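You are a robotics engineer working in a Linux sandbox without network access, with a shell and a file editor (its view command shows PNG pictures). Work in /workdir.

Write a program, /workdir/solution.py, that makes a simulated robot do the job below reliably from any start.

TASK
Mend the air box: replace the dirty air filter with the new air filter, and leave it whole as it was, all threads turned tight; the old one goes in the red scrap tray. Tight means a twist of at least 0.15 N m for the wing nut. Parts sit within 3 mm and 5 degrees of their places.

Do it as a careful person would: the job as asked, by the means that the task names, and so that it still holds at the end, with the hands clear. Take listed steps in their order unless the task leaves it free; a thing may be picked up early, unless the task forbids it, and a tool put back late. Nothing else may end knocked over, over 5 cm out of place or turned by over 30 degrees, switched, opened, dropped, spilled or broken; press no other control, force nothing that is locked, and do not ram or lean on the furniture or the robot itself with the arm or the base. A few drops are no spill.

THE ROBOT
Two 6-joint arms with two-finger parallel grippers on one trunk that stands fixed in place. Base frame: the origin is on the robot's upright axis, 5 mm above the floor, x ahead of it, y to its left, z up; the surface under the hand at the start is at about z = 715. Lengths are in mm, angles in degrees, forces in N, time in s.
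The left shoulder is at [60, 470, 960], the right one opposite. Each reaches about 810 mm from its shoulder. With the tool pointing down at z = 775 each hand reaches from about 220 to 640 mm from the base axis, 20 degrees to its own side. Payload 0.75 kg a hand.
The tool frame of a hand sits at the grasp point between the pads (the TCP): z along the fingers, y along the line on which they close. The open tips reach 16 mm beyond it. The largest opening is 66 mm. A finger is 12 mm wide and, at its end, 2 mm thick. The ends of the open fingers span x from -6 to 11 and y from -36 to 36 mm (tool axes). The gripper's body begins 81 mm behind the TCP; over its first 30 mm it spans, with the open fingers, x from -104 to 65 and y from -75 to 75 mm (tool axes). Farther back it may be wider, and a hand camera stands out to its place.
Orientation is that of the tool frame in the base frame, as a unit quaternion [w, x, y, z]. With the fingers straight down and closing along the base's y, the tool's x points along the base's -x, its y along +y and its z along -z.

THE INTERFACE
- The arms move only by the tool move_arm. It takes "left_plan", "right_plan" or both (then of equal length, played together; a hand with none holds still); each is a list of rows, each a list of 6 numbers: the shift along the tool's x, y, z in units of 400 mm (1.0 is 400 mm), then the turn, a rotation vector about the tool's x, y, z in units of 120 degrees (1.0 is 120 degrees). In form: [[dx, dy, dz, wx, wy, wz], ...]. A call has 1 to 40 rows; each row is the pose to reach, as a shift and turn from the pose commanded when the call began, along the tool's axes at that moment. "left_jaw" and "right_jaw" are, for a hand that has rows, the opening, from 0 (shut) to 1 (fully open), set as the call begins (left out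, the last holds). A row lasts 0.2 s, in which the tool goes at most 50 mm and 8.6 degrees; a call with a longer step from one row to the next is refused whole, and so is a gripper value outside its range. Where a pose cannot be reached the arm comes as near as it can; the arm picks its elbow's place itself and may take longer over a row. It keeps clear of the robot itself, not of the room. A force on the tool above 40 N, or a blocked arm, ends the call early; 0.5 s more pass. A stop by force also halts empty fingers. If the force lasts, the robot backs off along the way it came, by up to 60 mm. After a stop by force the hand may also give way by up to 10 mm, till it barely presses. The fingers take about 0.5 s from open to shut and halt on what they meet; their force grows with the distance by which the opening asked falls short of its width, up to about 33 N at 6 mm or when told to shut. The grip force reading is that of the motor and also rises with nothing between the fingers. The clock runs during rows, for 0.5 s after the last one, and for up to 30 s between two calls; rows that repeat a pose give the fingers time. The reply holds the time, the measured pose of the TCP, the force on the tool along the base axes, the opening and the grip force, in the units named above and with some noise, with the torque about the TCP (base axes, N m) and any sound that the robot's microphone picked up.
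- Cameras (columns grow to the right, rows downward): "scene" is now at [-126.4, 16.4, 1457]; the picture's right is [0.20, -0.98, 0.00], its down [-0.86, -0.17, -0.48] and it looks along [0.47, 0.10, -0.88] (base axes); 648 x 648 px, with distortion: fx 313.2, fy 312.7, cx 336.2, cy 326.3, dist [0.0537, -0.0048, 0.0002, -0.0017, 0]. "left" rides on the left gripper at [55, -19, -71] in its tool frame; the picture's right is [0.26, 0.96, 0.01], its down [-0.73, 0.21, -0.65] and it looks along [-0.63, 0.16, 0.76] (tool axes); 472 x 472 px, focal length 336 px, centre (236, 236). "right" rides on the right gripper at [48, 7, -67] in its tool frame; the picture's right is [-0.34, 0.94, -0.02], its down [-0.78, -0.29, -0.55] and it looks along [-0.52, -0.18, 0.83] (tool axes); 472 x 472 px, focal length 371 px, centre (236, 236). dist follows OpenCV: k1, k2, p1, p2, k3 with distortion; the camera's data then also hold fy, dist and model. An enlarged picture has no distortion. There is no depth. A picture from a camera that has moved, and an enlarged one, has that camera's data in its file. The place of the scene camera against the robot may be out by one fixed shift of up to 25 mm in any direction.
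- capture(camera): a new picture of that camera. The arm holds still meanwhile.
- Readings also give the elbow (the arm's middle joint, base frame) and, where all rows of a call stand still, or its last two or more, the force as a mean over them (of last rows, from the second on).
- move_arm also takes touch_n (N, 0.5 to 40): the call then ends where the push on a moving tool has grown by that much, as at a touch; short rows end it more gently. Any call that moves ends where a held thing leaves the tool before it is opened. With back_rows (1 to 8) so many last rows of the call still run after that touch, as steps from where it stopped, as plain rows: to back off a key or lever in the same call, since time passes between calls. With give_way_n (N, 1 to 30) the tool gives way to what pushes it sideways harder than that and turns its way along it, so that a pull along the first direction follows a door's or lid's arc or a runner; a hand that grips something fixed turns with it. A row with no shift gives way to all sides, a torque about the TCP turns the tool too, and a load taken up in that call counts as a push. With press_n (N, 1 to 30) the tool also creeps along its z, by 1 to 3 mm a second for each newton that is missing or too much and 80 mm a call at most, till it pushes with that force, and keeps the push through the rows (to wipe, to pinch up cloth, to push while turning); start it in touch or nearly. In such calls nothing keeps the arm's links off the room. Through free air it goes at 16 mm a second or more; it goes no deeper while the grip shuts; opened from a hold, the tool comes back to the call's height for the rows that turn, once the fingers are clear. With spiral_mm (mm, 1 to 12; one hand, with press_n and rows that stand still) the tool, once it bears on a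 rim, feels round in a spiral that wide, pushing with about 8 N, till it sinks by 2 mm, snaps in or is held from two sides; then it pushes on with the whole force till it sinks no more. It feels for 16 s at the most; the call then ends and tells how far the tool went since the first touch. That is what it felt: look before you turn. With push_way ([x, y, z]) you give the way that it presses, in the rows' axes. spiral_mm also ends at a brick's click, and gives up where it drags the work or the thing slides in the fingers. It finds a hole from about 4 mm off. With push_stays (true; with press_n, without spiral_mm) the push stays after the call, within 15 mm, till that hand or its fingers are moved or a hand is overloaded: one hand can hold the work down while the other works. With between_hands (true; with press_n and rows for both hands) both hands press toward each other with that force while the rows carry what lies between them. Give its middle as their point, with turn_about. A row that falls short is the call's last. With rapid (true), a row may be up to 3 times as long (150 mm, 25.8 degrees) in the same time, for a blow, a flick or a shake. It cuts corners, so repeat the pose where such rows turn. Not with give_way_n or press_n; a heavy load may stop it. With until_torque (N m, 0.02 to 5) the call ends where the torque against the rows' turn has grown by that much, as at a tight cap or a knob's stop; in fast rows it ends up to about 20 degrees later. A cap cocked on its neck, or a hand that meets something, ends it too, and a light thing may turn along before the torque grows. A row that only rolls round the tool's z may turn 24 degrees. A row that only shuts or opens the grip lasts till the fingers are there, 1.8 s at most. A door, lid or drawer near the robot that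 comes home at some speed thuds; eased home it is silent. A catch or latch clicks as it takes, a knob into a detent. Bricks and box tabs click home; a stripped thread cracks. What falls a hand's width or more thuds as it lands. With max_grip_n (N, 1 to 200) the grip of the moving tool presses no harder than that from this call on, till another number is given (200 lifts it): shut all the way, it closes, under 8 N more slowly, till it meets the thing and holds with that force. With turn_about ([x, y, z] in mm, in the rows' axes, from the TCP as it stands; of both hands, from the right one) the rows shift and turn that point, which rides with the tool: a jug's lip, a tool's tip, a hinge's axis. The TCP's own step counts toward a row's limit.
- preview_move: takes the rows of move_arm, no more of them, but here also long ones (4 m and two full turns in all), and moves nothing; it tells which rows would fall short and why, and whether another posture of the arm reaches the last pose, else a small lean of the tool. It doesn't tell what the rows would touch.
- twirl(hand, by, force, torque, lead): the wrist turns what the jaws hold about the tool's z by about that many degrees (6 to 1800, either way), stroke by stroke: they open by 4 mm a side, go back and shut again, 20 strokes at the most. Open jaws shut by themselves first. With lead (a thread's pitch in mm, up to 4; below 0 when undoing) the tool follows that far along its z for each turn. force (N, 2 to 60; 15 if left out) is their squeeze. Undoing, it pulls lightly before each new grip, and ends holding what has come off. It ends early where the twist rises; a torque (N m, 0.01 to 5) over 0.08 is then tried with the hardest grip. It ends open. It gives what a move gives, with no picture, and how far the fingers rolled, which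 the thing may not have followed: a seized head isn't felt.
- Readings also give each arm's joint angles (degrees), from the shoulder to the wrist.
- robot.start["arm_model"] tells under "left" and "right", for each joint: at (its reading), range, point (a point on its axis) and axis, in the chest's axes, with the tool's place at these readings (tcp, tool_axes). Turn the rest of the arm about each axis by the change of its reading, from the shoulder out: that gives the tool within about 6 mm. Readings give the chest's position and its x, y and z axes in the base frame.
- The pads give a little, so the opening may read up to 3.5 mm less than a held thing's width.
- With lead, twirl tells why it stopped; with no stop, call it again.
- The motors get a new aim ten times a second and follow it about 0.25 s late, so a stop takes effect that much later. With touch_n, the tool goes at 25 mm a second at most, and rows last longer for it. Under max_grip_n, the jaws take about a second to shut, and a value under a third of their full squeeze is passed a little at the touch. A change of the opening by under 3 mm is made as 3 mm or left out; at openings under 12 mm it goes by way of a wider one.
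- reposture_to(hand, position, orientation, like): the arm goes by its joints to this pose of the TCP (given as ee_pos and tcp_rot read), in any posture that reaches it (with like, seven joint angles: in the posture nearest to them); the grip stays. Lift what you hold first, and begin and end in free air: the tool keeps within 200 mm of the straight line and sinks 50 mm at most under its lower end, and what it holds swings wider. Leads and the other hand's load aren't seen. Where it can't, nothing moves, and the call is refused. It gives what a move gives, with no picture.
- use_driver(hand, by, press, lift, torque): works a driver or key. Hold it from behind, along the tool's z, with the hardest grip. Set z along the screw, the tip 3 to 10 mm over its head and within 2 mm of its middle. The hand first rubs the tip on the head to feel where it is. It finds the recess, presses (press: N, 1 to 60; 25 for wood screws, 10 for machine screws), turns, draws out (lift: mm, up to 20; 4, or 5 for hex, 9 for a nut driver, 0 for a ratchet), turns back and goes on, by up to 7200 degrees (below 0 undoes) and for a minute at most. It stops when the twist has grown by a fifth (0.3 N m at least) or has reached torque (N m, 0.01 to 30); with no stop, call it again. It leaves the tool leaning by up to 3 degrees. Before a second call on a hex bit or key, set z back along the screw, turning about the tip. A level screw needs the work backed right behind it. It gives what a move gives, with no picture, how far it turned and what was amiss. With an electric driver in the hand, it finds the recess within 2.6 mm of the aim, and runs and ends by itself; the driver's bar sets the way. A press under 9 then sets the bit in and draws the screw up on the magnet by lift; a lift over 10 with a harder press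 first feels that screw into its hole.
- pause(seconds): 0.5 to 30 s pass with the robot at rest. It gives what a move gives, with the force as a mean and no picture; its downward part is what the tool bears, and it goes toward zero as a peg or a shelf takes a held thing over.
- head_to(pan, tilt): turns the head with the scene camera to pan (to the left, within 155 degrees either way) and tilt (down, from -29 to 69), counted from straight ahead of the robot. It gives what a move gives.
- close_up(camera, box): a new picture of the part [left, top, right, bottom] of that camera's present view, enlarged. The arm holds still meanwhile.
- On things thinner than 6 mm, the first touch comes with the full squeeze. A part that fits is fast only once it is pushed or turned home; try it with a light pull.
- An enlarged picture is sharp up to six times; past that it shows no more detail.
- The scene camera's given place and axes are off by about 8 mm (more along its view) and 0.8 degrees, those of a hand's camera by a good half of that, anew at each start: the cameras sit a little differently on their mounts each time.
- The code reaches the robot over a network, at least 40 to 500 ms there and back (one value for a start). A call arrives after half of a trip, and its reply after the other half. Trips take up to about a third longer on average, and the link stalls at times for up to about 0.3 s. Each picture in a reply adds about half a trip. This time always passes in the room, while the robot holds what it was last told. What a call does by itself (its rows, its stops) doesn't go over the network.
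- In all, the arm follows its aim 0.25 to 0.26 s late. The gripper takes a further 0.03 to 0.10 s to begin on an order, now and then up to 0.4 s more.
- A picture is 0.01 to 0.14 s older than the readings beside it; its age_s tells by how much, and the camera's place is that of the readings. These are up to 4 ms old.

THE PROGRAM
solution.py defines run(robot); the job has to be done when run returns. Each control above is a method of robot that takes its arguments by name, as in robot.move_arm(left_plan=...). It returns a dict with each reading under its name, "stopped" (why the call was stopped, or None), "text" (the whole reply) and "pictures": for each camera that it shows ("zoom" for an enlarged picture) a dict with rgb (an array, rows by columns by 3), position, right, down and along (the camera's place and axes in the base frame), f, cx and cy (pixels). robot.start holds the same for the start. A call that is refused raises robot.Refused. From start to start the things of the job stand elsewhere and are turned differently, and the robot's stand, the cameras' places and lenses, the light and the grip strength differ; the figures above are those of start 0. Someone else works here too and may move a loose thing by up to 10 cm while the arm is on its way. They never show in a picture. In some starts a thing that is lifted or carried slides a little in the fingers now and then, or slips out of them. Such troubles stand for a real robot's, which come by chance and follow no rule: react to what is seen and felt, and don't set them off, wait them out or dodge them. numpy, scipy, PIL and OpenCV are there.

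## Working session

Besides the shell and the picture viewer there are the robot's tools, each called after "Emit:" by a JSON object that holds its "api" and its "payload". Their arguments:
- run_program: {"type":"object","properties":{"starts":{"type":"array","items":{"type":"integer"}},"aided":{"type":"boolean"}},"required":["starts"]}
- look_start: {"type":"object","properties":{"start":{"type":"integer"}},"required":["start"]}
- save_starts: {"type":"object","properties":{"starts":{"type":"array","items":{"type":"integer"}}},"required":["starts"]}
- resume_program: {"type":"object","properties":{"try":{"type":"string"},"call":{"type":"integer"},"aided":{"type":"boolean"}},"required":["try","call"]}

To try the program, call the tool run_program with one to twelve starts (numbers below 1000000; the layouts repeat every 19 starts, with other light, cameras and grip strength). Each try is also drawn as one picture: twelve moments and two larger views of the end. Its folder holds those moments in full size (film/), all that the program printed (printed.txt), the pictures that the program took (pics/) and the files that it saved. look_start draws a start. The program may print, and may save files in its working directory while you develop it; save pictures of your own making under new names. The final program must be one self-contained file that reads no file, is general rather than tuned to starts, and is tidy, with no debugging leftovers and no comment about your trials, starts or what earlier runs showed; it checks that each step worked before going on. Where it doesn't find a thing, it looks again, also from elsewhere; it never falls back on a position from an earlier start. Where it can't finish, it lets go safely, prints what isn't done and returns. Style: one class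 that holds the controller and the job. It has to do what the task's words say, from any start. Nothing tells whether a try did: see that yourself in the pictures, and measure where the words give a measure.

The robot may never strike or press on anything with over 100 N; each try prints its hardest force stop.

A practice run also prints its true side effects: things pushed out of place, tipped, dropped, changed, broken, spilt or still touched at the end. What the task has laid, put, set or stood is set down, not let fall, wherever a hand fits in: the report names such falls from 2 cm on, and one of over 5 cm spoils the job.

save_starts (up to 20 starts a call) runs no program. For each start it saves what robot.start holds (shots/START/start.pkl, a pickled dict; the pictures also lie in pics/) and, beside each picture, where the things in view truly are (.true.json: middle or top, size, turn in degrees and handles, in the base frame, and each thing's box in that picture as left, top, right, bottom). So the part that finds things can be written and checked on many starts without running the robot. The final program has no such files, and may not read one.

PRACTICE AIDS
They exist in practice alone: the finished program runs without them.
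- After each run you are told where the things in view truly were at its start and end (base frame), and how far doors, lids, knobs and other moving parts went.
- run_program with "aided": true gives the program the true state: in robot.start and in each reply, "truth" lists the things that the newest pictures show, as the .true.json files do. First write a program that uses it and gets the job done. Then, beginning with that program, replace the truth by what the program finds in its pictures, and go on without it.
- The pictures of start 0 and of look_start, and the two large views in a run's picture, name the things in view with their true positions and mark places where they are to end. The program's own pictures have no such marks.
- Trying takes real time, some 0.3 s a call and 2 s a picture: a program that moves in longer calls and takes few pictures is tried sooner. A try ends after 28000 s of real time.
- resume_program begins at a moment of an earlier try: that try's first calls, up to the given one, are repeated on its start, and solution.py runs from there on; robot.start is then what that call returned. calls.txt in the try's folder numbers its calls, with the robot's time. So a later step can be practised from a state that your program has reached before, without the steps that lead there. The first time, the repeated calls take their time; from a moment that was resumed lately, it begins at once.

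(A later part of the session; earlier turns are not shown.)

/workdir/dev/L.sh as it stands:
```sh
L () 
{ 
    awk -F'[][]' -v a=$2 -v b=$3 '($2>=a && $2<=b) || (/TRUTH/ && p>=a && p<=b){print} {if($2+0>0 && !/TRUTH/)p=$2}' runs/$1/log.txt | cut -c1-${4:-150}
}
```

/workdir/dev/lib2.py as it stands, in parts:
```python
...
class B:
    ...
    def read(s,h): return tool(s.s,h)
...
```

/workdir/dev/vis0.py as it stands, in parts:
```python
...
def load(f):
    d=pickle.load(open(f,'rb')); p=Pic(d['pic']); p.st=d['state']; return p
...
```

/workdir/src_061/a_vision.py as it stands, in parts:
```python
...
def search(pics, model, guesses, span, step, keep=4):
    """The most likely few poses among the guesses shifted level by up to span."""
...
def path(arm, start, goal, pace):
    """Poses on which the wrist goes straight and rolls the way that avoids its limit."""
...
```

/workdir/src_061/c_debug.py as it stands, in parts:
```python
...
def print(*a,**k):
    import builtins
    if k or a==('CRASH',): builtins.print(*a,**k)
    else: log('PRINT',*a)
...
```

Emit:
{"api": "run_program", "payload": {"starts": [179,180,181,182,184,185,186,187,188,189,190,191]}}

```text
start 179: the program ran to its end; ended at 1286 s after 951 calls; force stops 0; side effects: none; picture: runs/061_start179/film.png
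truly, at the start (base frame, mm): black air box middle [294.0, 41.0, 772.0], turned -90.0 degrees; new air filter middle [468.0, -157.0, 755.0], turned 173.0 degrees; grey air box cover middle [294.0, 41.0, 800.0], turned -90.0 degrees; wing nut middle [294.0, 105.0, 815.0], turned -90.0 degrees; wing nut middle [294.0, -23.0, 815.0], turned -90.0 degrees; scrap top [288.0, 320.0, 731.0], turned -80.0 degrees; air box leaflet middle [482.0, 445.0, 859.0], turned -81.0 degrees; T-handle scraper middle [739.0, 263.0, 921.0], turned 179.0 degrees; cream-handled pick middle [743.0, 237.0, 920.0], turned -4.0 degrees; cylinder head middle [753.0, 398.0, 966.0], turned -88.0 degrees; red scrap tray middle [288.0, 320.0, 744.0], turned -80.0 degrees; low wooden stool middle [786.0, 358.0, 821.0], turned -88.0 degrees; valve spring middle [594.0, -179.0, 746.0], turned -98.0 degrees; narrow oily rag middle [732.0, 54.0, 908.0], its own corners [[658.0, 34.0, 894.0], [737.0, -23.0, 902.0], [801.0, 71.0, 928.0], [719.0, 127.0, 922.0]], 76% lying open; small rag middle [726.0, -47.0, 904.0], its own corners [[662.0, -24.0, 897.0], [693.0, -95.0, 883.0], [790.0, -69.0, 916.0], [761.0, 7.0, 908.0]], 79% lying open; paste tin lid middle [879.0, 247.0, 975.0], turned -88.0 degrees
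truly, at the end (base frame, mm): black air box middle [291.0, 41.0, 772.0], turned -90.0 degrees; grey air box cover middle [291.0, 41.0, 800.0], turned -90.0 degrees; wing nut middle [291.0, 105.0, 815.0], turned -75.0 degrees; wing nut middle [292.0, -23.0, 815.0], turned 109.0 degrees; dirty air filter middle [288.0, 309.0, 759.0], turned -80.0 degrees; scrap top [288.0, 320.0, 731.0], turned -80.0 degrees; air box leaflet middle [482.0, 445.0, 859.0], turned -81.0 degrees; red scrap tray middle [288.0, 320.0, 744.0], turned -80.0 degrees; yellow cloth middle [345.0, -525.0, 744.0], its own corners [[279.0, -473.0, 727.0], [330.0, -557.0, 727.0], [446.0, -594.0, 727.0], [451.0, -481.0, 736.0]], 24% lying open
The new filter is in, the box is shut and tight, and the dirty filter is in the scrap tray.

start 180: the program ran to its end; ended at 1657 s after 972 calls; force stops 0; side effects: none; picture: runs/061_start180/film.png
truly, at the start (base frame, mm): black air box middle [382.0, 104.0, 773.0], turned -101.0 degrees; new air filter middle [574.0, -206.0, 756.0], turned -7.0 degrees; grey air box cover middle [382.0, 104.0, 801.0], turned -101.0 degrees; wing nut middle [394.0, 167.0, 816.0], turned -101.0 degrees; wing nut middle [370.0, 41.0, 816.0], turned -101.0 degrees; scrap top [382.0, 321.0, 732.0], turned -103.0 degrees; red scrap tray middle [382.0, 321.0, 745.0], turned -103.0 degrees; T-handle scraper middle [830.0, 253.0, 922.0], turned 177.0 degrees; air box leaflet middle [608.0, 507.0, 861.0], turned -89.0 degrees; cream-handled pick middle [832.0, 227.0, 921.0], turned -5.0 degrees; cylinder head middle [847.0, 387.0, 968.0], turned -90.0 degrees; narrow oily rag middle [815.0, 50.0, 909.0], its own corners [[739.0, 39.0,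 895.0], [810.0, -27.0, 903.0], [885.0, 57.0, 929.0], [811.0, 123.0, 923.0]], 76% lying open; valve spring middle [618.0, -79.0, 747.0], turned -117.0 degrees
truly, at the end (base frame, mm): black air box middle [379.0, 107.0, 773.0], turned -102.0 degrees; grey air box cover middle [379.0, 107.0, 801.0], turned -102.0 degrees; wing nut middle [391.0, 170.0, 816.0], turned 124.0 degrees; wing nut middle [366.0, 45.0, 816.0], turned 113.0 degrees; dirty air filter middle [385.0, 327.0, 760.0], turned -102.0 degrees; scrap top [382.0, 321.0, 732.0], turned -103.0 degrees; red scrap tray middle [382.0, 321.0, 745.0], turned -103.0 degrees; yellow cloth middle [357.0, -476.0, 745.0], its own corners [[299.0, -416.0, 729.0], [339.0, -506.0, 729.0], [449.0, -557.0, 729.0], [469.0, -446.0, 738.0]], 24% lying open; air box leaflet middle [608.0, 507.0, 861.0], turned -89.0 degrees
The new filter is in, the box is shut and tight, and the dirty filter is in the scrap tray.

start 181: the program ran to its end; ended at 1586 s after 983 calls; force stops 0; side effects: none; picture: runs/061_start181/film.png
truly, at the start (base frame, mm): black air box middle [442.0, 124.0, 772.0], turned -52.0 degrees; new air filter middle [489.0, -133.0, 754.0], turned 36.0 degrees; grey air box cover middle [442.0, 124.0, 799.0], turned -52.0 degrees; wing nut middle [403.0, 174.0, 814.0], turned -52.0 degrees; wing nut middle [482.0, 73.0, 814.0], turned -52.0 degrees; scrap top [304.0, 337.0, 730.0], turned -86.0 degrees; air box leaflet middle [532.0, 495.0, 859.0], turned -85.0 degrees; red scrap tray middle [304.0, 337.0, 743.0], turned -86.0 degrees; T-handle scraper middle [765.0, 321.0, 920.0], turned -176.0 degrees; cream-handled pick middle [771.0, 295.0, 919.0], turned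 1.0 degrees; cylinder head middle [767.0, 456.0, 966.0], turned -83.0 degrees; narrow oily rag middle [774.0, 118.0, 907.0], its own corners [[700.0, 98.0, 893.0], [779.0, 41.0, 902.0], [843.0, 133.0, 927.0], [762.0, 190.0, 922.0]], 76% lying open; low wooden stool middle [804.0, 420.0, 821.0], turned -83.0 degrees
truly, at the end (base frame, mm): black air box middle [434.0, 132.0, 772.0], turned -54.0 degrees; grey air box cover middle [434.0, 132.0, 799.0], turned -54.0 degrees; wing nut middle [397.0, 183.0, 814.0], turned 130.0 degrees; wing nut middle [472.0, 80.0, 814.0], turned 112.0 degrees; dirty air filter middle [306.0, 333.0, 758.0], turned -87.0 degrees; scrap top [304.0, 337.0, 730.0], turned -86.0 degrees; red scrap tray middle [304.0, 337.0, 743.0], turned -86.0 degrees; air box leaflet middle [532.0, 495.0, 859.0], turned -85.0 degrees; yellow cloth middle [382.0, -459.0, 743.0], its own corners [[317.0, -405.0, 727.0], [366.0, -490.0, 727.0], [482.0, -528.0, 727.0], [489.0, -415.0, 736.0]], 24% lying open
Starting over, as the new filter has moved.
The new filter is in, the box is shut and tight, and the dirty filter is in the scrap tray.

start 182: the program ran to its end; ended at 1558 s after 1086 calls; force stops 0; side effects: none; picture: runs/061_start182/film.png
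truly, at the start (base frame, mm): black air box middle [432.0, -178.0, 767.0], turned -102.0 degrees; new air filter middle [372.0, -407.0, 749.0], turned 97.0 degrees; grey air box cover middle [432.0, -178.0, 794.0], turned -102.0 degrees; wing nut middle [418.0, -241.0, 810.0], turned -102.0 degrees; scrap top [442.0, 89.0, 725.0], turned -100.0 degrees; red scrap tray middle [442.0, 89.0, 739.0], turned -100.0 degrees; valve spring middle [541.0, -393.0, 740.0], turned -151.0 degrees; air box leaflet middle [661.0, 209.0, 855.0], turned -100.0 degrees
truly, at the end (base frame, mm): black air box middle [430.0, -179.0, 767.0], turned -101.0 degrees; new air filter middle [431.0, -178.0, 763.0], turned 79.0 degrees; grey air box cover middle [431.0, -180.0, 794.0], turned -101.0 degrees; wing nut middle [443.0, -117.0, 810.0], turned -146.0 degrees; wing nut middle [418.0, -242.0, 810.0], turned -8.0 degrees; dirty air filter middle [442.0, 82.0, 753.0], turned -101.0 degrees; scrap top [442.0, 89.0, 725.0], turned -100.0 degrees; valve spring middle [541.0, -393.0, 740.0], turned -151.0 degrees; yellow cloth middle [259.0, -678.0, 739.0], its own corners [[211.0, -609.0, 722.0], [235.0, -704.0, 722.0], [336.0, -772.0, 722.0], [374.0, -666.0, 731.0]], 24% lying open
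Starting over, as the first wing nut has moved.
Starting over, as the second wing nut sits askew in the fingers.
The new filter is in, the box is shut and tight, and the dirty filter is in the scrap tray.

start 184: the program ran to its end; ended at 1461 s after 1006 calls; force stops 1, the hardest at 40 N; side effects: none; picture: runs/061_start184/film.png
truly, at the start (base frame, mm): black air box middle [454.0, 52.0, 773.0], turned -42.0 degrees; new air filter middle [595.0, -163.0, 755.0], turned 98.0 degrees; grey air box cover middle [454.0, 52.0, 800.0], turned -42.0 degrees; wing nut middle [406.0, 95.0, 816.0], turned -42.0 degrees; wing nut middle [501.0, 9.0, 816.0], turned -42.0 degrees; scrap top [332.0, 340.0, 731.0], turned -73.0 degrees; red scrap tray middle [332.0, 340.0, 745.0], turned -73.0 degrees; air box leaflet middle [537.0, 494.0, 860.0], turned -76.0 degrees; T-handle scraper middle [839.0, 364.0, 921.0], turned -168.0 degrees
truly, at the end (base frame, mm): black air box middle [449.0, 56.0, 773.0], turned -40.0 degrees; grey air box cover middle [450.0, 56.0, 800.0], turned -41.0 degrees; wing nut middle [401.0, 97.0, 816.0], turned -52.0 degrees; wing nut middle [498.0, 14.0, 816.0], turned 110.0 degrees; dirty air filter middle [341.0, 338.0, 759.0], turned -73.0 degrees; scrap top [332.0, 340.0, 731.0], turned -73.0 degrees; red scrap tray middle [332.0, 340.0, 745.0], turned -73.0 degrees; air box leaflet middle [537.0, 494.0, 860.0], turned -76.0 degrees; yellow cloth middle [493.0, -465.0, 744.0], its own corners [[424.0, -418.0, 728.0], [481.0, -498.0, 728.0], [600.0, -524.0, 728.0], [596.0, -411.0, 737.0]], 24% lying open
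truly, parts that move: scooter wheel turns from 0 (shut) to 360 (open) degrees: 0 at the start, 0 to 0 on the way, 0 at the end
The new filter is in, the box is shut and tight, and the dirty filter is in the scrap tray.

start 185: the program ran to its end; ended at 1262 s after 932 calls; force stops 0; side effects: none; picture: runs/061_start185/film.png
truly, at the start (base frame, mm): black air box middle [383.0, -7.0, 774.0], turned -93.0 degrees; new air filter middle [486.0, -223.0, 756.0], turned 29.0 degrees; grey air box cover middle [383.0, -7.0, 801.0], turned -93.0 degrees; wing nut middle [387.0, 57.0, 817.0], turned -93.0 degrees; wing nut middle [380.0, -70.0, 817.0], turned -93.0 degrees; scrap top [389.0, 236.0, 732.0], turned -64.0 degrees; red scrap tray middle [389.0, 236.0, 746.0], turned -64.0 degrees; air box leaflet middle [598.0, 398.0, 861.0], turned -85.0 degrees
truly, at the end (base frame, mm): black air box middle [381.0, -6.0, 774.0], turned -92.0 degrees; grey air box cover middle [382.0, -5.0, 801.0], turned -92.0 degrees; wing nut middle [384.0, 58.0, 817.0], turned 121.0 degrees; wing nut middle [379.0, -69.0, 817.0], turned 46.0 degrees; dirty air filter middle [394.0, 231.0, 760.0], turned -64.0 degrees; scrap top [389.0, 236.0, 732.0], turned -64.0 degrees; yellow cloth middle [415.0, -540.0, 745.0], its own corners [[352.0, -485.0, 729.0], [398.0, -571.0, 729.0], [513.0, -612.0, 729.0], [523.0, -500.0, 738.0]], 24% lying open; red scrap tray middle [389.0, 236.0, 746.0], turned -64.0 degrees; air box leaflet middle [598.0, 398.0, 861.0], turned -85.0 degrees
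The new filter is in, the box is shut and tight, and the dirty filter is in the scrap tray.

start 186: the program ran to its end; ended at 1502 s after 998 calls; force stops 0; side effects: none; picture: runs/061_start186/film.png
truly, at the start (base frame, mm): black air box middle [420.0, -75.0, 775.0], turned -118.0 degrees; new air filter middle [446.0, -277.0, 757.0], turned 39.0 degrees; grey air box cover middle [420.0, -75.0, 802.0], turned -118.0 degrees; wing nut middle [450.0, -18.0, 818.0], turned -118.0 degrees; wing nut middle [390.0, -131.0, 818.0], turned -118.0 degrees; scrap top [291.0, 180.0, 733.0], turned -126.0 degrees; red scrap tray middle [291.0, 180.0, 747.0], turned -126.0 degrees; valve spring middle [635.0, -197.0, 748.0], turned -119.0 degrees; T-handle scraper middle [737.0, 186.0, 924.0], turned 174.0 degrees; air box leaflet middle [492.0, 359.0, 863.0], turned -81.0 degrees; small rag middle [752.0, -135.0, 907.0], its own corners [[687.0, -115.0, 900.0], [721.0, -185.0, 886.0], [817.0, -155.0, 919.0], [786.0, -80.0, 911.0]], 79% lying open; cream-handled pick middle [738.0, 160.0, 923.0], turned -9.0 degrees; yellow cloth middle [388.0, -627.0, 747.0], its own corners [[321.0, -577.0, 730.0], [374.0, -659.0, 730.0], [491.0, -692.0, 730.0], [493.0, -579.0, 739.0]], 24% lying open; narrow oily rag middle [755.0, -34.0, 910.0], its own corners [[681.0, -57.0, 897.0], [762.0, -111.0, 905.0], [823.0, -15.0, 930.0], [739.0, 38.0, 925.0]], 76% lying open
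truly, at the end (base frame, mm): black air box middle [411.0, -79.0, 775.0], turned -117.0 degrees; new air filter middle [412.0, -79.0, 771.0], turned 63.0 degrees; grey air box cover middle [412.0, -79.0, 802.0], turned -117.0 degrees; wing nut middle [441.0, -22.0, 818.0], turned 96.0 degrees; wing nut middle [382.0, -136.0, 818.0], turned -12.0 degrees; dirty air filter middle [294.0, 182.0, 761.0], turned -126.0 degrees; scrap top [291.0, 180.0, 733.0], turned -126.0 degrees; air box leaflet middle [492.0, 359.0, 863.0], turned -81.0 degrees; red scrap tray middle [291.0, 180.0, 747.0], turned -126.0 degrees; yellow cloth middle [388.0, -627.0, 747.0], its own corners [[321.0, -577.0, 730.0], [374.0, -659.0, 730.0], [491.0, -692.0, 730.0], [493.0, -579.0, 739.0]], 24% lying open
The new filter is in, the box is shut and tight, and the dirty filter is in the scrap tray.

start 187: the program ran to its end; ended at 1457 s after 1089 calls; force stops 0; side effects: none; picture: runs/061_start187/film.png
truly, at the start (base frame, mm): black air box middle [429.0, 88.0, 757.0], turned -79.0 degrees; new air filter middle [618.0, -152.0, 739.0], turned -78.0 degrees; grey air box cover middle [429.0, 88.0, 784.0], turned -79.0 degrees; wing nut middle [417.0, 151.0, 800.0], turned -79.0 degrees; wing nut middle [440.0, 25.0, 800.0], turned -79.0 degrees; scrap top [421.0, 428.0, 715.0], turned -107.0 degrees; red scrap tray middle [421.0, 428.0, 729.0], turned -107.0 degrees; air box leaflet middle [633.0, 490.0, 845.0], turned -88.0 degrees; T-handle scraper middle [856.0, 294.0, 906.0], turned 179.0 degrees; valve spring middle [687.0, -38.0, 730.0], turned -117.0 degrees
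truly, at the end (base frame, mm): black air box middle [415.0, 99.0, 757.0], turned -80.0 degrees; grey air box cover middle [415.0, 99.0, 784.0], turned -81.0 degrees; wing nut middle [404.0, 162.0, 800.0], turned 121.0 degrees; wing nut middle [425.0, 36.0, 800.0], turned -78.0 degrees; dirty air filter middle [426.0, 432.0, 743.0], turned -107.0 degrees; scrap top [421.0, 428.0, 715.0], turned -107.0 degrees; red scrap tray middle [421.0, 428.0, 729.0], turned -107.0 degrees; yellow cloth middle [404.0, -448.0, 729.0], its own corners [[344.0, -389.0, 712.0], [386.0, -478.0, 712.0], [498.0, -526.0, 712.0], [515.0, -414.0, 721.0]], 24% lying open; air box leaflet middle [633.0, 490.0, 845.0], turned -88.0 degrees
The new filter is in, the box is shut and tight, and the dirty filter is in the scrap tray.

start 188: the program ran to its end; ended at 1536 s after 1002 calls; force stops 0; side effects: none; picture: runs/061_start188/film.png
truly, at the start (base frame, mm): black air box middle [415.0, 191.0, 759.0], turned -93.0 degrees; new air filter middle [462.0, -64.0, 742.0], turned -128.0 degrees; grey air box cover middle [415.0, 191.0, 787.0], turned -93.0 degrees; wing nut middle [419.0, 255.0, 802.0], turned -93.0 degrees; wing nut middle [412.0, 127.0, 802.0], turned -93.0 degrees; scrap top [316.0, 448.0, 718.0], turned -77.0 degrees; red scrap tray middle [316.0, 448.0, 731.0], turned -77.0 degrees; air box leaflet middle [530.0, 609.0, 847.0], turned -78.0 degrees; valve spring middle [583.0, 30.0, 733.0], turned -32.0 degrees; T-handle scraper middle [770.0, 467.0, 908.0], turned -179.0 degrees; cream-handled pick middle [775.0, 441.0, 907.0], turned -2.0 degrees
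truly, at the end (base frame, mm): black air box middle [410.0, 194.0, 759.0], turned -95.0 degrees; grey air box cover middle [410.0, 193.0, 787.0], turned -95.0 degrees; wing nut middle [416.0, 258.0, 802.0], turned -34.0 degrees; wing nut middle [405.0, 130.0, 803.0], turned -86.0 degrees; dirty air filter middle [319.0, 442.0, 746.0], turned -77.0 degrees; scrap top [316.0, 448.0, 718.0], turned -77.0 degrees; red scrap tray middle [316.0, 448.0, 731.0], turned -77.0 degrees; air box leaflet middle [530.0, 609.0, 847.0], turned -78.0 degrees; yellow cloth middle [465.0, -365.0, 731.0], its own corners [[396.0, -318.0, 715.0], [453.0, -398.0, 715.0], [572.0, -425.0, 715.0], [568.0, -312.0, 724.0]], 24% lying open
Starting over, as the new filter lies otherwise than planned for.
The new filter is in, the box is shut and tight, and the dirty filter is in the scrap tray.

start 189: the program ran to its end; ended at 1649 s after 1044 calls; force stops 0; side effects: none; picture: runs/061_start189/film.png
truly, at the start (base frame, mm): black air box middle [526.0, 115.0, 773.0], turned -42.0 degrees; new air filter middle [401.0, -171.0, 755.0], turned 116.0 degrees; grey air box cover middle [526.0, 115.0, 800.0], turned -42.0 degrees; wing nut middle [478.0, 158.0, 815.0], turned -42.0 degrees; wing nut middle [574.0, 73.0, 815.0], turned -42.0 degrees; scrap top [367.0, 386.0, 731.0], turned -99.0 degrees; valve spring middle [544.0, -77.0, 746.0], turned -33.0 degrees; red scrap tray middle [367.0, 386.0, 744.0], turned -99.0 degrees; air box leaflet middle [579.0, 515.0, 860.0], turned -87.0 degrees; yellow cloth middle [331.0, -425.0, 744.0], its own corners [[272.0, -365.0, 728.0], [312.0, -455.0, 728.0], [424.0, -505.0, 728.0], [442.0, -393.0, 737.0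]], 24% lying open
truly, at the end (base frame, mm): black air box middle [518.0, 121.0, 773.0], turned -44.0 degrees; grey air box cover middle [518.0, 121.0, 800.0], turned -44.0 degrees; wing nut middle [472.0, 165.0, 815.0], turned -56.0 degrees; wing nut middle [564.0, 76.0, 815.0], turned 34.0 degrees; dirty air filter middle [367.0, 377.0, 759.0], turned 81.0 degrees; scrap top [367.0, 386.0, 731.0], turned -99.0 degrees; red scrap tray middle [367.0, 386.0, 744.0], turned -99.0 degrees; yellow cloth middle [331.0, -425.0, 744.0], its own corners [[272.0, -365.0, 728.0], [312.0, -455.0, 728.0], [424.0, -505.0, 728.0], [442.0, -393.0, 737.0]], 24% lying open; air box leaflet middle [579.0, 515.0, 860.0], turned -87.0 degrees
The new filter is in, the box is shut and tight, and the dirty filter is in the scrap tray.

start 190: the program ran to its end; ended at 1297 s after 964 calls; force stops 0; side effects: none; picture: runs/061_start190/film.png
truly, at the start (base frame, mm): black air box middle [345.0, -10.0, 761.0], turned -141.0 degrees; new air filter middle [418.0, -227.0, 744.0], turned -90.0 degrees; grey air box cover middle [345.0, -10.0, 789.0], turned -141.0 degrees; wing nut middle [395.0, 31.0, 804.0], turned -141.0 degrees; wing nut middle [295.0, -50.0, 804.0], turned -141.0 degrees; scrap top [348.0, 317.0, 720.0], turned -90.0 degrees; red scrap tray middle [348.0, 317.0, 733.0], turned -90.0 degrees; valve spring middle [544.0, -195.0, 735.0], turned -125.0 degrees; small rag middle [750.0, -111.0, 893.0], its own corners [[689.0, -80.0, 886.0], [710.0, -154.0, 872.0], [810.0, -141.0, 905.0], [792.0, -62.0, 897.0]], 79% lying open
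truly, at the end (base frame, mm): black air box middle [345.0, -8.0, 761.0], turned -139.0 degrees; grey air box cover middle [344.0, -9.0, 789.0], turned -138.0 degrees; wing nut middle [393.0, 34.0, 804.0], turned 138.0 degrees; wing nut middle [297.0, -51.0, 804.0], turned -176.0 degrees; dirty air filter middle [356.0, 319.0, 748.0], turned -89.0 degrees; scrap top [348.0, 317.0, 720.0], turned -90.0 degrees; yellow cloth middle [309.0, -535.0, 733.0], its own corners [[251.0, -475.0, 716.0], [290.0, -565.0, 716.0], [400.0, -616.0, 716.0], [420.0, -505.0, 725.0]], 24% lying open; red scrap tray middle [348.0, 317.0, 733.0], turned -90.0 degrees; air box leaflet middle [562.0, 450.0, 849.0], turned -88.0 degrees
The new filter is in, the box is shut and tight, and the dirty filter is in the scrap tray.

start 191: the program ran to its end; ended at 1601 s after 990 calls; force stops 0; side effects: none; picture: runs/061_start191/film.png
truly, at the start (base frame, mm): black air box middle [361.0, 21.0, 769.0], turned -152.0 degrees; new air filter middle [344.0, -201.0, 752.0], turned 112.0 degrees; grey air box cover middle [361.0, 21.0, 797.0], turned -152.0 degrees; wing nut middle [417.0, 51.0, 812.0], turned -152.0 degrees; wing nut middle [305.0, -10.0, 812.0], turned -152.0 degrees; scrap top [340.0, 258.0, 728.0], turned -91.0 degrees; red scrap tray middle [340.0, 258.0, 741.0], turned -91.0 degrees; air box leaflet middle [574.0, 433.0, 856.0], turned -92.0 degrees
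truly, at the end (base frame, mm): black air box middle [360.0, 22.0, 769.0], turned -150.0 degrees; grey air box cover middle [361.0, 22.0, 797.0], turned -149.0 degrees; wing nut middle [415.0, 55.0, 812.0], turned -52.0 degrees; wing nut middle [305.0, -10.0, 812.0], turned 59.0 degrees; dirty air filter middle [342.0, 257.0, 756.0], turned -90.0 degrees; scrap top [340.0, 258.0, 728.0], turned -91.0 degrees; yellow cloth middle [264.0, -494.0, 741.0], its own corners [[208.0, -431.0, 725.0], [243.0, -522.0, 725.0], [352.0, -579.0, 725.0], [376.0, -468.0, 733.0]], 24% lying open; red scrap tray middle [340.0, 258.0, 741.0], turned -91.0 degrees; air box leaflet middle [574.0, 433.0, 856.0], turned -92.0 degrees; blue tray middle [488.0, -540.0, 738.0], turned -92.0 degrees
The new filter is in, the box is shut and tight, and the dirty filter is in the scrap tray.
```

```bash
cd /workdir; for r in 061_start188 057_start162; do echo == $r; tail -n 175 runs/$r/calls.txt | awk '{d=$2-p; p=$2; k=substr($4,1,2); if (k=="mo") printf "%.0f ", d; else if (k=="ca") printf "\n[%s] ", $1; else printf "."}' | tail -18; echo; done; cat > /tmp/tt.py <<'E'
import glob,pickle,re,numpy as np
for d in sorted(glob.glob('/workdir/runs/05[68]_*')+glob.glob('/workdir/runs/060_*')):
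    L=open(d+'/log.txt').read(); out=[]
    for seg in L.split('] screw_on')[1:]:
        seg=seg.split('] find')[0]
        out.append((len(re.findall(r'spin -\d+ q6',seg)),sum(int(x) for x in re.findall(r'spin -(\d+) q6',seg))))
    print(d[-12:],out)
E
python3 /tmp/tt.py
```

```text
== 061_start188
1256 2 2 2 2 1 2 5 3 
[837] ..2 1 2 2 2 2 2 2 2 2 2 1 1 1 1 ..2 1 ..2 2 2 2 2 2 1 1 1 1 2 
[872] 1 1 1 1 1 1 1 1 1 2 3 1 3 
[886] 2 1 1 1 1 2 2 3 1 2 
[897] 2 1 1 1 4 1 2 
[905] 2 1 1 4 1 2 
[912] 1 1 5 1 2 
[918] 2 1 1 2 1 4 1 2 
[927] 2 1 2 1 5 1 2 
[935] 1 1 4 1 2 
[941] 2 1 4 1 2 
[947] 2 1 1 1 1 11 12 1 2 
[957] 2 1 2 1 9 6 1 1 3 
[967] 2 1 1 1 1 1 1 1 1 1 1 1 1 1 1 1 1 1 1 2 
[988] 2 3 .2 
[993] .........
== 057_start162
..........4 3 
[836] 1 2 
[839] 2 2 2 2 2 2 2 1 2 5 4 
[851] ..2 2 1 2 2 2 2 2 1 2 2 1 1 1 1 1 1 1 ..2 2 2 2 2 2 1 1 2 1 2 
[885] 1 1 1 2 2 3 2 2 
[894] 2 1 1 2 4 2 2 
[902] 2 2 1 3 2 2 
[909] 2 1 3 1 2 
[915] 1 1 1 3 2 2 
[922] 2 1 3 1 2 
[928] 1 1 3 2 2 
[934] 2 1 2 1 3 2 2 
[942] 1 1 3 1 2 
[948] 2 2 1 8 7 2 2 
[956] 1 1 7 7 1 2 3 
[964] 2 1 1 1 1 1 1 1 1 1 1 1 1 1 1 1 1 1 2 
[984] 2 3 .2 
[989] .........
056_start145 [(15, 2160), (15, 2160)]
056_start147 [(15, 2160), (16, 2250)]
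056_start164 [(15, 2160), (15, 2160)]
056_start183 [(15, 2160), (15, 2160)]
058_start156 [(15, 2160), (15, 2160)]
058_start165 [(15, 2160), (13, 1980)]
060_start167 [(15, 2160), (15, 2160)]
060_start168 [(15, 2160), (15, 2160)]
060_start169 [(15, 2160), (15, 2160)]
060_start170 [(15, 2160), (16, 2220)]
060_start171 [(15, 2160), (15, 2160)]
060_start172 [(15, 2160), (15, 2159)]
060_start173 [(15, 2160), (15, 2160)]
060_start174 [(15, 2160), (15, 2160)]
060_start175 [(15, 2160), (15, 2160)]
060_start176 [(15, 2160), (15, 2160)]
060_start177 [(15, 2160), (15, 2157)]
060_start178 [(15, 2160), (15, 2160)]
```

```bash
cd /workdir; . dev/L.sh; L 058_start165 855 1022 135 | grep -v "registered\|wfit\|match_held\|sight_hold_\|observe" | sed 's/ chg.*//' | head -70
```

```text
[858]   grip 12.5 31.7 [541.5 133.9 739.5]
[859] insert second wing nut left t 1173.1
[862]   sight_hold True [4.6 0.2 -0.2] tilt [0 -0.5]
[875]   settle poor [-0.5 0.3 -5.3 0.2 0 0.1]
[882]   lower 0.4 xy [0 0.6] [-15.1, 14.8, 2.6]
[887]   start_thread True
[889] screw_on second wing nut left t 1215.1
[892]   #252 sight_secondnu l q 0.96 [458.2 61.4 806.9 -97.5 0]
[898]   spin -180 q6 -139.6 o 29.6 T 0.06 F [-7.9, 8.3, 5.6] [458 61 825.5]
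[901]   #253 sight_secondnu l q 0.97 [457.9 61.1 807.2 82.9 0]
[905]   spin -180 q6 -138.9 o 29.6 T 0.03 F [-9.8, 10.7, 3.3] [458.3 60.8 827.3]
[908]   #254 sight_secondnu l q 0.97 [457.9 61 806.3 -97.5 0]
[916]   settle poor [-0.6 -0.6 -0.8 0.2 -0.2 0]
[919]   spin -180 q6 -139.3 o 29.6 T 0.08 F [-7.7, 8.2, 4.8] [456.9 60.5 826.4]
[922]   #255 sight_secondnu l q 0.97 [457.9 60.5 806.1 81.3 0]
[927]   spin -180 q6 -140.3 o 29.6 T 0.07 F [11.9, -13.0, 0.3] [457.9 60.2 826.6]
[930]   #256 sight_secondnu l q 0.97 [458.1 60.3 805.4 -98.8 0.1]
[933]   spin -180 q6 -140.1 o 29.6 T 0.06 F [9.7, -10.9, 2.1] [457.4 60.2 826.3]
[936]   #257 sight_secondnu l q 0.96 [457.8 60 805 81.1 0]
[939]   spin -180 q6 -140.3 o 29.6 T 0.02 F [-4.6, 4.2, 0.4] [457.3 60.2 825.9]
[942]   #258 sight_secondnu l q 0.97 [457.9 60 804.4 -98.5 0.1]
[948]   spin -180 q6 -140.0 o 29.6 T 0.03 F [-3.7, 2.0, -1.4] [457.3 59.7 824.7]
[951]   #259 sight_secondnu l q 0.96 [457.7 59.6 803.8 80.6 0]
[956]   spin -180 q6 -140.7 o 29.6 T 0.02 F [8.0, -9.0, 1.3] [457.7 59.5 824.8]
[959]   #260 sight_secondnu l q 0.97 [457.8 59.4 803.2 -99 0.1]
[962]   spin -180 q6 -140.5 o 29.6 T 0.06 F [-2.0, 2.8, 1.2] [457.4 59.4 824.8]
[965]   #261 sight_secondnu l q 0.95 [457.9 59.6 802.8 81.7 0]
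[970]   spin -90 q6 -50.2 o 29.6 T 0.07 F [4.5, -5.2, -1.0] [457.7 59.4 823.1]
[971]   spin -90 q6 -140.1 o 29.6 T 0.05 F [3.7, -4.4, -1.8] [457.8 59.2 822.9]
[974]   #262 sight_secondnu l q 0.97 [457.8 59.1 802.4 -99.1 0]
[983]   spin -90 q6 -50.6 o 29.6 T 0.08 F [14.4, -16.0, 3.2] [457.6 59.4 822]
[984]   TEXT stopped in row 24 (left hand): the torque grew by the amount asked; the commanded pose is now the measured one ['stopped i
[985]   spin -90 q6 -117.9 o 29.6 T -0.1 F [-19.7, 22.4, -8.5] [457.6 59.3 822.1]
[985] wrench second wing nut -1 26 left t 1367.8
[988]   #263 sight_secondnu l q 0.94 [457.9 59.8 801.4 103.6 0.1]
[992]   grip 11.8 31.8 [458.5 64.2 820]
[994]   play W o 11.8 T 0.29 F [-2.4, 2.1, -0.8] [457.9 59.9 820]
[995]   play W o 11.8 T 0.32 F [-3.7, 3.6, -1.1] [457.9 59.8 820.1]
[996]   play W o 11.8 T 0.31 F [-1.5, 1.0, -2.0] [457.9 59.9 820.2]
[997]   play W o 11.8 T 0.35 F [-4.6, 4.7, -2.4] [457.8 59.9 820.2]
[998]   play W o 11.8 T 0.33 F [-2.7, 1.8, -2.9] [457.9 59.9 820.2]
[999]   play W o 11.8 T 0.33 F [-19.6, 19.1, -8.1] [457.8 59.8 820.2]
[1000]   play W o 11.8 T 0.36 F [-19.7, 19.0, -7.6] [457.8 59.8 820.3]
[1001]   play W o 12.2 T 0.4 F [-19.8, 20.6, -8.6] [457.8 59.7 820.3]
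[1002]   play W o 12.2 T 0.46 F [-0.8, -0.1, -4.3] [457.8 59.7 820.3]
[1003]   play W o 12.2 T 0.47 F [-2.4, 0.3, -4.1] [457.8 59.7 820.3]
[1004]   play W o 12.2 T 0.48 F [8.3, -9.8, -1.4] [457.8 59.7 820.1]
[1008]   #264 sight_airbox l q 0.75 [408.4 97.8 722.3 139.6 0.9]
[1008] find second wing nut left t 1389.9
[1022]   #271 examine_secondnu slr q 0.95 [456.5 62.5 802.6 82.6 0.2]
[1022]   find box [0.7 -0.3 -5.3 -57.5 0.2] true [-0.5 0.7 -5.9 -58 0]
[1022] persist left t 1398.5
[1022] slide_box left t 1398.5
```

```bash
cd /workdir; cat > /tmp/tt.py <<'E'
import glob,pickle,re,numpy as np,os
rows=[]
for d in sorted(glob.glob('/workdir/runs/0[3-6]*_*')):
    if not os.path.exists(d+'/log.txt') or int(d.split('/')[-1][:3])<33: continue
    L=open(d+'/log.txt').read()
    parts=L.split('] screw_on')
    for pre,seg in zip(parts,parts[1:]):
        f=re.search(r'find box \[(\S+) (\S+) (\S+) .*true \[(\S+) (\S+) (\S+)',seg)
        seg=seg.split('] find')[0]
        S=np.array([[float(x) for x in m.split()] for m in re.findall(r'sight_(?:firstnut|secondnu) \w q \S+ \[([^\]]*)\]',seg)])
        if len(S)<8: continue
        dy=-np.diff(S[:,3]); dy=(dy+45)%360-45
        st=re.findall(r'move ST \[[^\]]*\] \[[^\]]*\] true \[([^\]]*)\]',pre)[-6:]
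        low=re.findall(r'lower (\S+) xy',pre)[-1]
        rows.append((dy.sum(),len(S),S[0,2]-S[-1,2],f and f.group(3),f and f.group(6),low,d.split('/')[-1],seg[1:4],[' '.join(s.split()[2:4]) for s in st]))
rows.sort(key=lambda r:r[0]); T=np.array([r[0] for r in rows]); print(len(T),np.percentile(T,[1,5,10,25,50,75,90,99]).round())
for r in rows[:12]+rows[len(rows)//2:][:3]+rows[-3:]: print('%.0f n%d dz %.1f'%r[:3],*r[3:])
E
python3 /tmp/tt.py
```

```text
158 [1948. 2089. 2103. 2108. 2114. 2163. 2170. 2311.]
1685 n18 dz 4.2 -5.4 -3.9 1.7 034_start62 fir []
1941 n12 dz 5.4 -5.1 -5.9 0.4 037_start102 sec ['0.1 -75', '0.1 -75']
1954 n12 dz 5.0 -5.3 -4.9 1.9 036_start58 sec ['12.1 -18', '12.1 -25', '0.1 -31', '0.1 -32']
1959 n12 dz 5.5 -5.3 -5.9 0.4 058_start165 sec []
2001 n13 dz 5.4 -5.6 -5.9 0.4 034_start69 sec []
2004 n13 dz 6.3 -5.4 -4.9 0.5 034_start70 sec []
2085 n13 dz 5.8 -5.5 -5.9 0.6 037_start102 fir ['0.1 -61', '0.1 -61']
2088 n13 dz 4.7 -5.3 -5.9 0.7 036_start58 fir ['1.1 62', '0.1 62']
2089 n13 dz 6.2 -5.6 -5.9 0.3 039_start125 sec ['0.1 -29', '0.1 -28']
2091 n13 dz 5.6 -5.3 -5.9 0.9 056_start183 fir []
2092 n13 dz 5.4 -5.7 -5.9 1.0 039_start130 fir ['0.1 -30', '0.1 -29']
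2094 n13 dz 5.8 -5.7 -5.9 0.5 056_start145 sec []
2114 n13 dz 6.1 -5.5 -5.9 0.4 039_start127 sec ['1.1 -56', '0.1 -56']
2114 n13 dz 5.6 -5.4 -5.9 0.8 036_start57 sec ['0.1 -59', '-0.9 -59']
2114 n13 dz 5.2 -5.3 -5.9 0.8 037_start105 sec ['0.1 -43', '0.1 -43']
2298 n16 dz 5.5 -5.5 -5.9 0.6 037_start105 fir ['0.1 -27', '0.1 -27']
2327 n14 dz 5.7 -5.3 -5.9 1.2 033_start49 fir []
2479 n16 dz 5.4 -5.4 -5.9 0.5 039_start124 fir ['0.1 -27', '0.1 -27']
```

```bash
cd /workdir; cat > /tmp/t2.py <<'E'
import pickle,numpy as np,re,sys
np.set_printoptions(precision=1,suppress=True,linewidth=200)
for run in ('058_start165','037_start102','036_start58','034_start69','034_start70','060_start169','060_start170'):
    L=open(f'/workdir/runs/{run}/log.txt').read().split('\n')
    i=max(k for k,l in enumerate(L) if '] screw_on' in l)
    print('==',run)
    ob=[l for l in L[:i] if '  observe' in l][-1]
    print(ob[:95])
    print([l for l in L[i:] if 'sight_' in l][0][:110]); print([l for l in L[i:] if ' spin' in l][0][:40])
    if run=='058_start165':
        for t in pickle.load(open(f'/workdir/runs/{run}/trace.pk','rb')):
            if 880<=t['c']<=897: print(t['c'],t['q1'][5].round(),t['F'],t['T'],t['miss'])
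E
python3 /tmp/t2.py
```

```text
== 058_start165
[880]   observe True [0.6 -0.4 7.3 -179.8 0.1] true [0.1 -1.2 6.1 1 1] link [-2.5 2.8 2.9]
[892]   #252 sight_secondnu l q 0.96 [458.2 61.4 806.9 -97.5 0] chg [0.8 -0.4 -2 0 0 -22.3] 
[898]   spin -180 q6 -139.6 o 29.6 T 0.0
881 7.0 [0.5, 0.3, 4.0] [0.15, 0.26, 0.05] [-0.   0.3  1. ]
882 7.0 [-15.1, 14.8, 2.6] [0.28, 0.12, 0.03] [-0.   0.6  1.4]
883 40.0 [-4.3, 5.7, -13.4] [0.09, -0.37, -0.53] [-0.6  0.2  2.4]
884 7.0 [-7.5, 10.9, 3.3] [0.18, 0.14, 0.02] [2.1 2.1 1.9]
885 -27.0 [14.9, -15.1, -4.2] [0.0, 0.02, 0.07] [0.  0.2 2.1]
886 -27.0 [-14.1, 15.0, -15.6] [-0.24, -0.33, 0.0] [-1.3  1.1 -2.4]
887 -27.0 [3.5, -3.7, -9.8] [0.21, 0.03, -0.03] [-0.5  0.6  1.3]
894 40.0 [19.8, -21.7, -2.4] [0.18, 0.23, 0.07] [-0.2 -1.   1.3]
895 40.0 [-1.1, 2.3, 3.8] [0.04, 0.13, -0.04] [-0.4  0.2 -0.4]
897 40.0 [-6.0, 7.5, 5.5] [0.15, 0.16, 0.0] [0.1 0.  2. ]
== 037_start102
[872]   observe True [0.2 -0.7 8.4 165.5 0.3] true [-1.2 0.3 8.1 -16 1] link [0.1 -0.7 0.8]
[884]   #230 sight_secondnu r q 0.95 [318.3 -111.6 814.2 154.6 0] chg [0.1 0.5 0.5 0 0 -23.3] 
[892]   spin -178 q6 169.7 o 29.4 T 0.06
== 036_start58
[919]   observe True [-0.8 -0.1 9.4 -165 0.5] true [-1 -0.6 10.1 13 7] link [-5.3 -14.2 2.8]
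[932]   #265 sight_secondnu r q 0.97 [302.3 -6.8 803.4 178.7 0.1] chg [-1.9 -0.3 2 0 0 -10.7] 
[940]   spin -180 q6 154.1 o 29.6 T 0.08
== 034_start69
[1218]   observe True [0.9 0.6 0.4 -104.8 0.1] true [0.4 0 0.1 75 0] link [-2.6 1.6 2.5]
[1223]   #384 sight_secondnu r q 0.97 [500.2 -125.9 810.9 29.9 0.1] chg [-0.1 0 0.2 0.1 0.1 -0.5] 
[1228]   spin -180 q6 95.6 o 29.4 T -0.0
== 034_start70
[898]   observe True [0 -0.2 0.2 89.9 0.3] true [0.2 0.2 0.1 -89 0] link [-1.1 2.3 1.9]
[903]   #279 sight_secondnu l q 0.93 [450.6 62.2 800.3 -129.6 0.1] chg [0.1 -0.1 0.1 -0.1 0 1.1] 
[909]   spin -178 q6 -168.5 o 29.4 T 0.0
== 060_start169
[810]   observe True [-0.4 0.4 8.2 -120.8 0.3] true [0.9 -0.3 8.1 60 1] link [-0.8 -0.1 0.3]
[822]   #221 sight_secondnu l q 0.95 [409.2 128.3 801.1 -93.1 0.1] chg [0.7 0.2 0.6 0 0.1 -25.1] 
[830]   spin -180 q6 -141.4 o 29.6 T 0.1
== 060_start170
[863]   observe True [-0.1 1 8.9 105.7 0.2] true [0.1 0.1 8.1 -75 1] link [-1.8 1.1 2.5]
[875]   #230 sight_secondnu l q 0.97 [495 111.5 810.9 -161.7 0] chg [0 0.4 0.4 0 0 -0.4] 
[882]   spin -180 q6 -29.5 o 29.6 T 0.0 
```

```bash
cd /workdir && cmp solution.py final_061.py && echo same && wc solution.py && ls && cat /tmp/x.py 2>/dev/null; cat mk.sh
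```

```text
same
 1716 10697 87493 solution.py
dev
final_040.py
final_057.py
final_061.py
mk.sh
pics
runs
shots
solution.py
src
src_018
src_027
src_029
src_032
src_034
src_036
src_037
src_039
src_057
src_061
start0
def _main(job):
    import glob
    _restore(job,'058_start156',605,156)
    nut=job.nuts[0]
    job.held=None; nut.where=None; nut.pose=shift(385,330,850)@turn(z=30)
    job.old.pose=shift(-12,-3,0)@job.old.pose@turn(z=6)
    for arm in job.arms[::-1]:
        job.arm=arm; arm.out=False; arm.view=None; job.stow()
    job.views=job.views[:1]
    job.step_back()
    job.persist(job.transfer,nut,'table')
    job.stow()
#!/bin/bash
cd /workdir; cat src/a_vision.py src/b_job.py src/c_debug.py "$@" > solution.py; python3 -c "import ast;ast.parse(open('/workdir/solution.py').read())"
```

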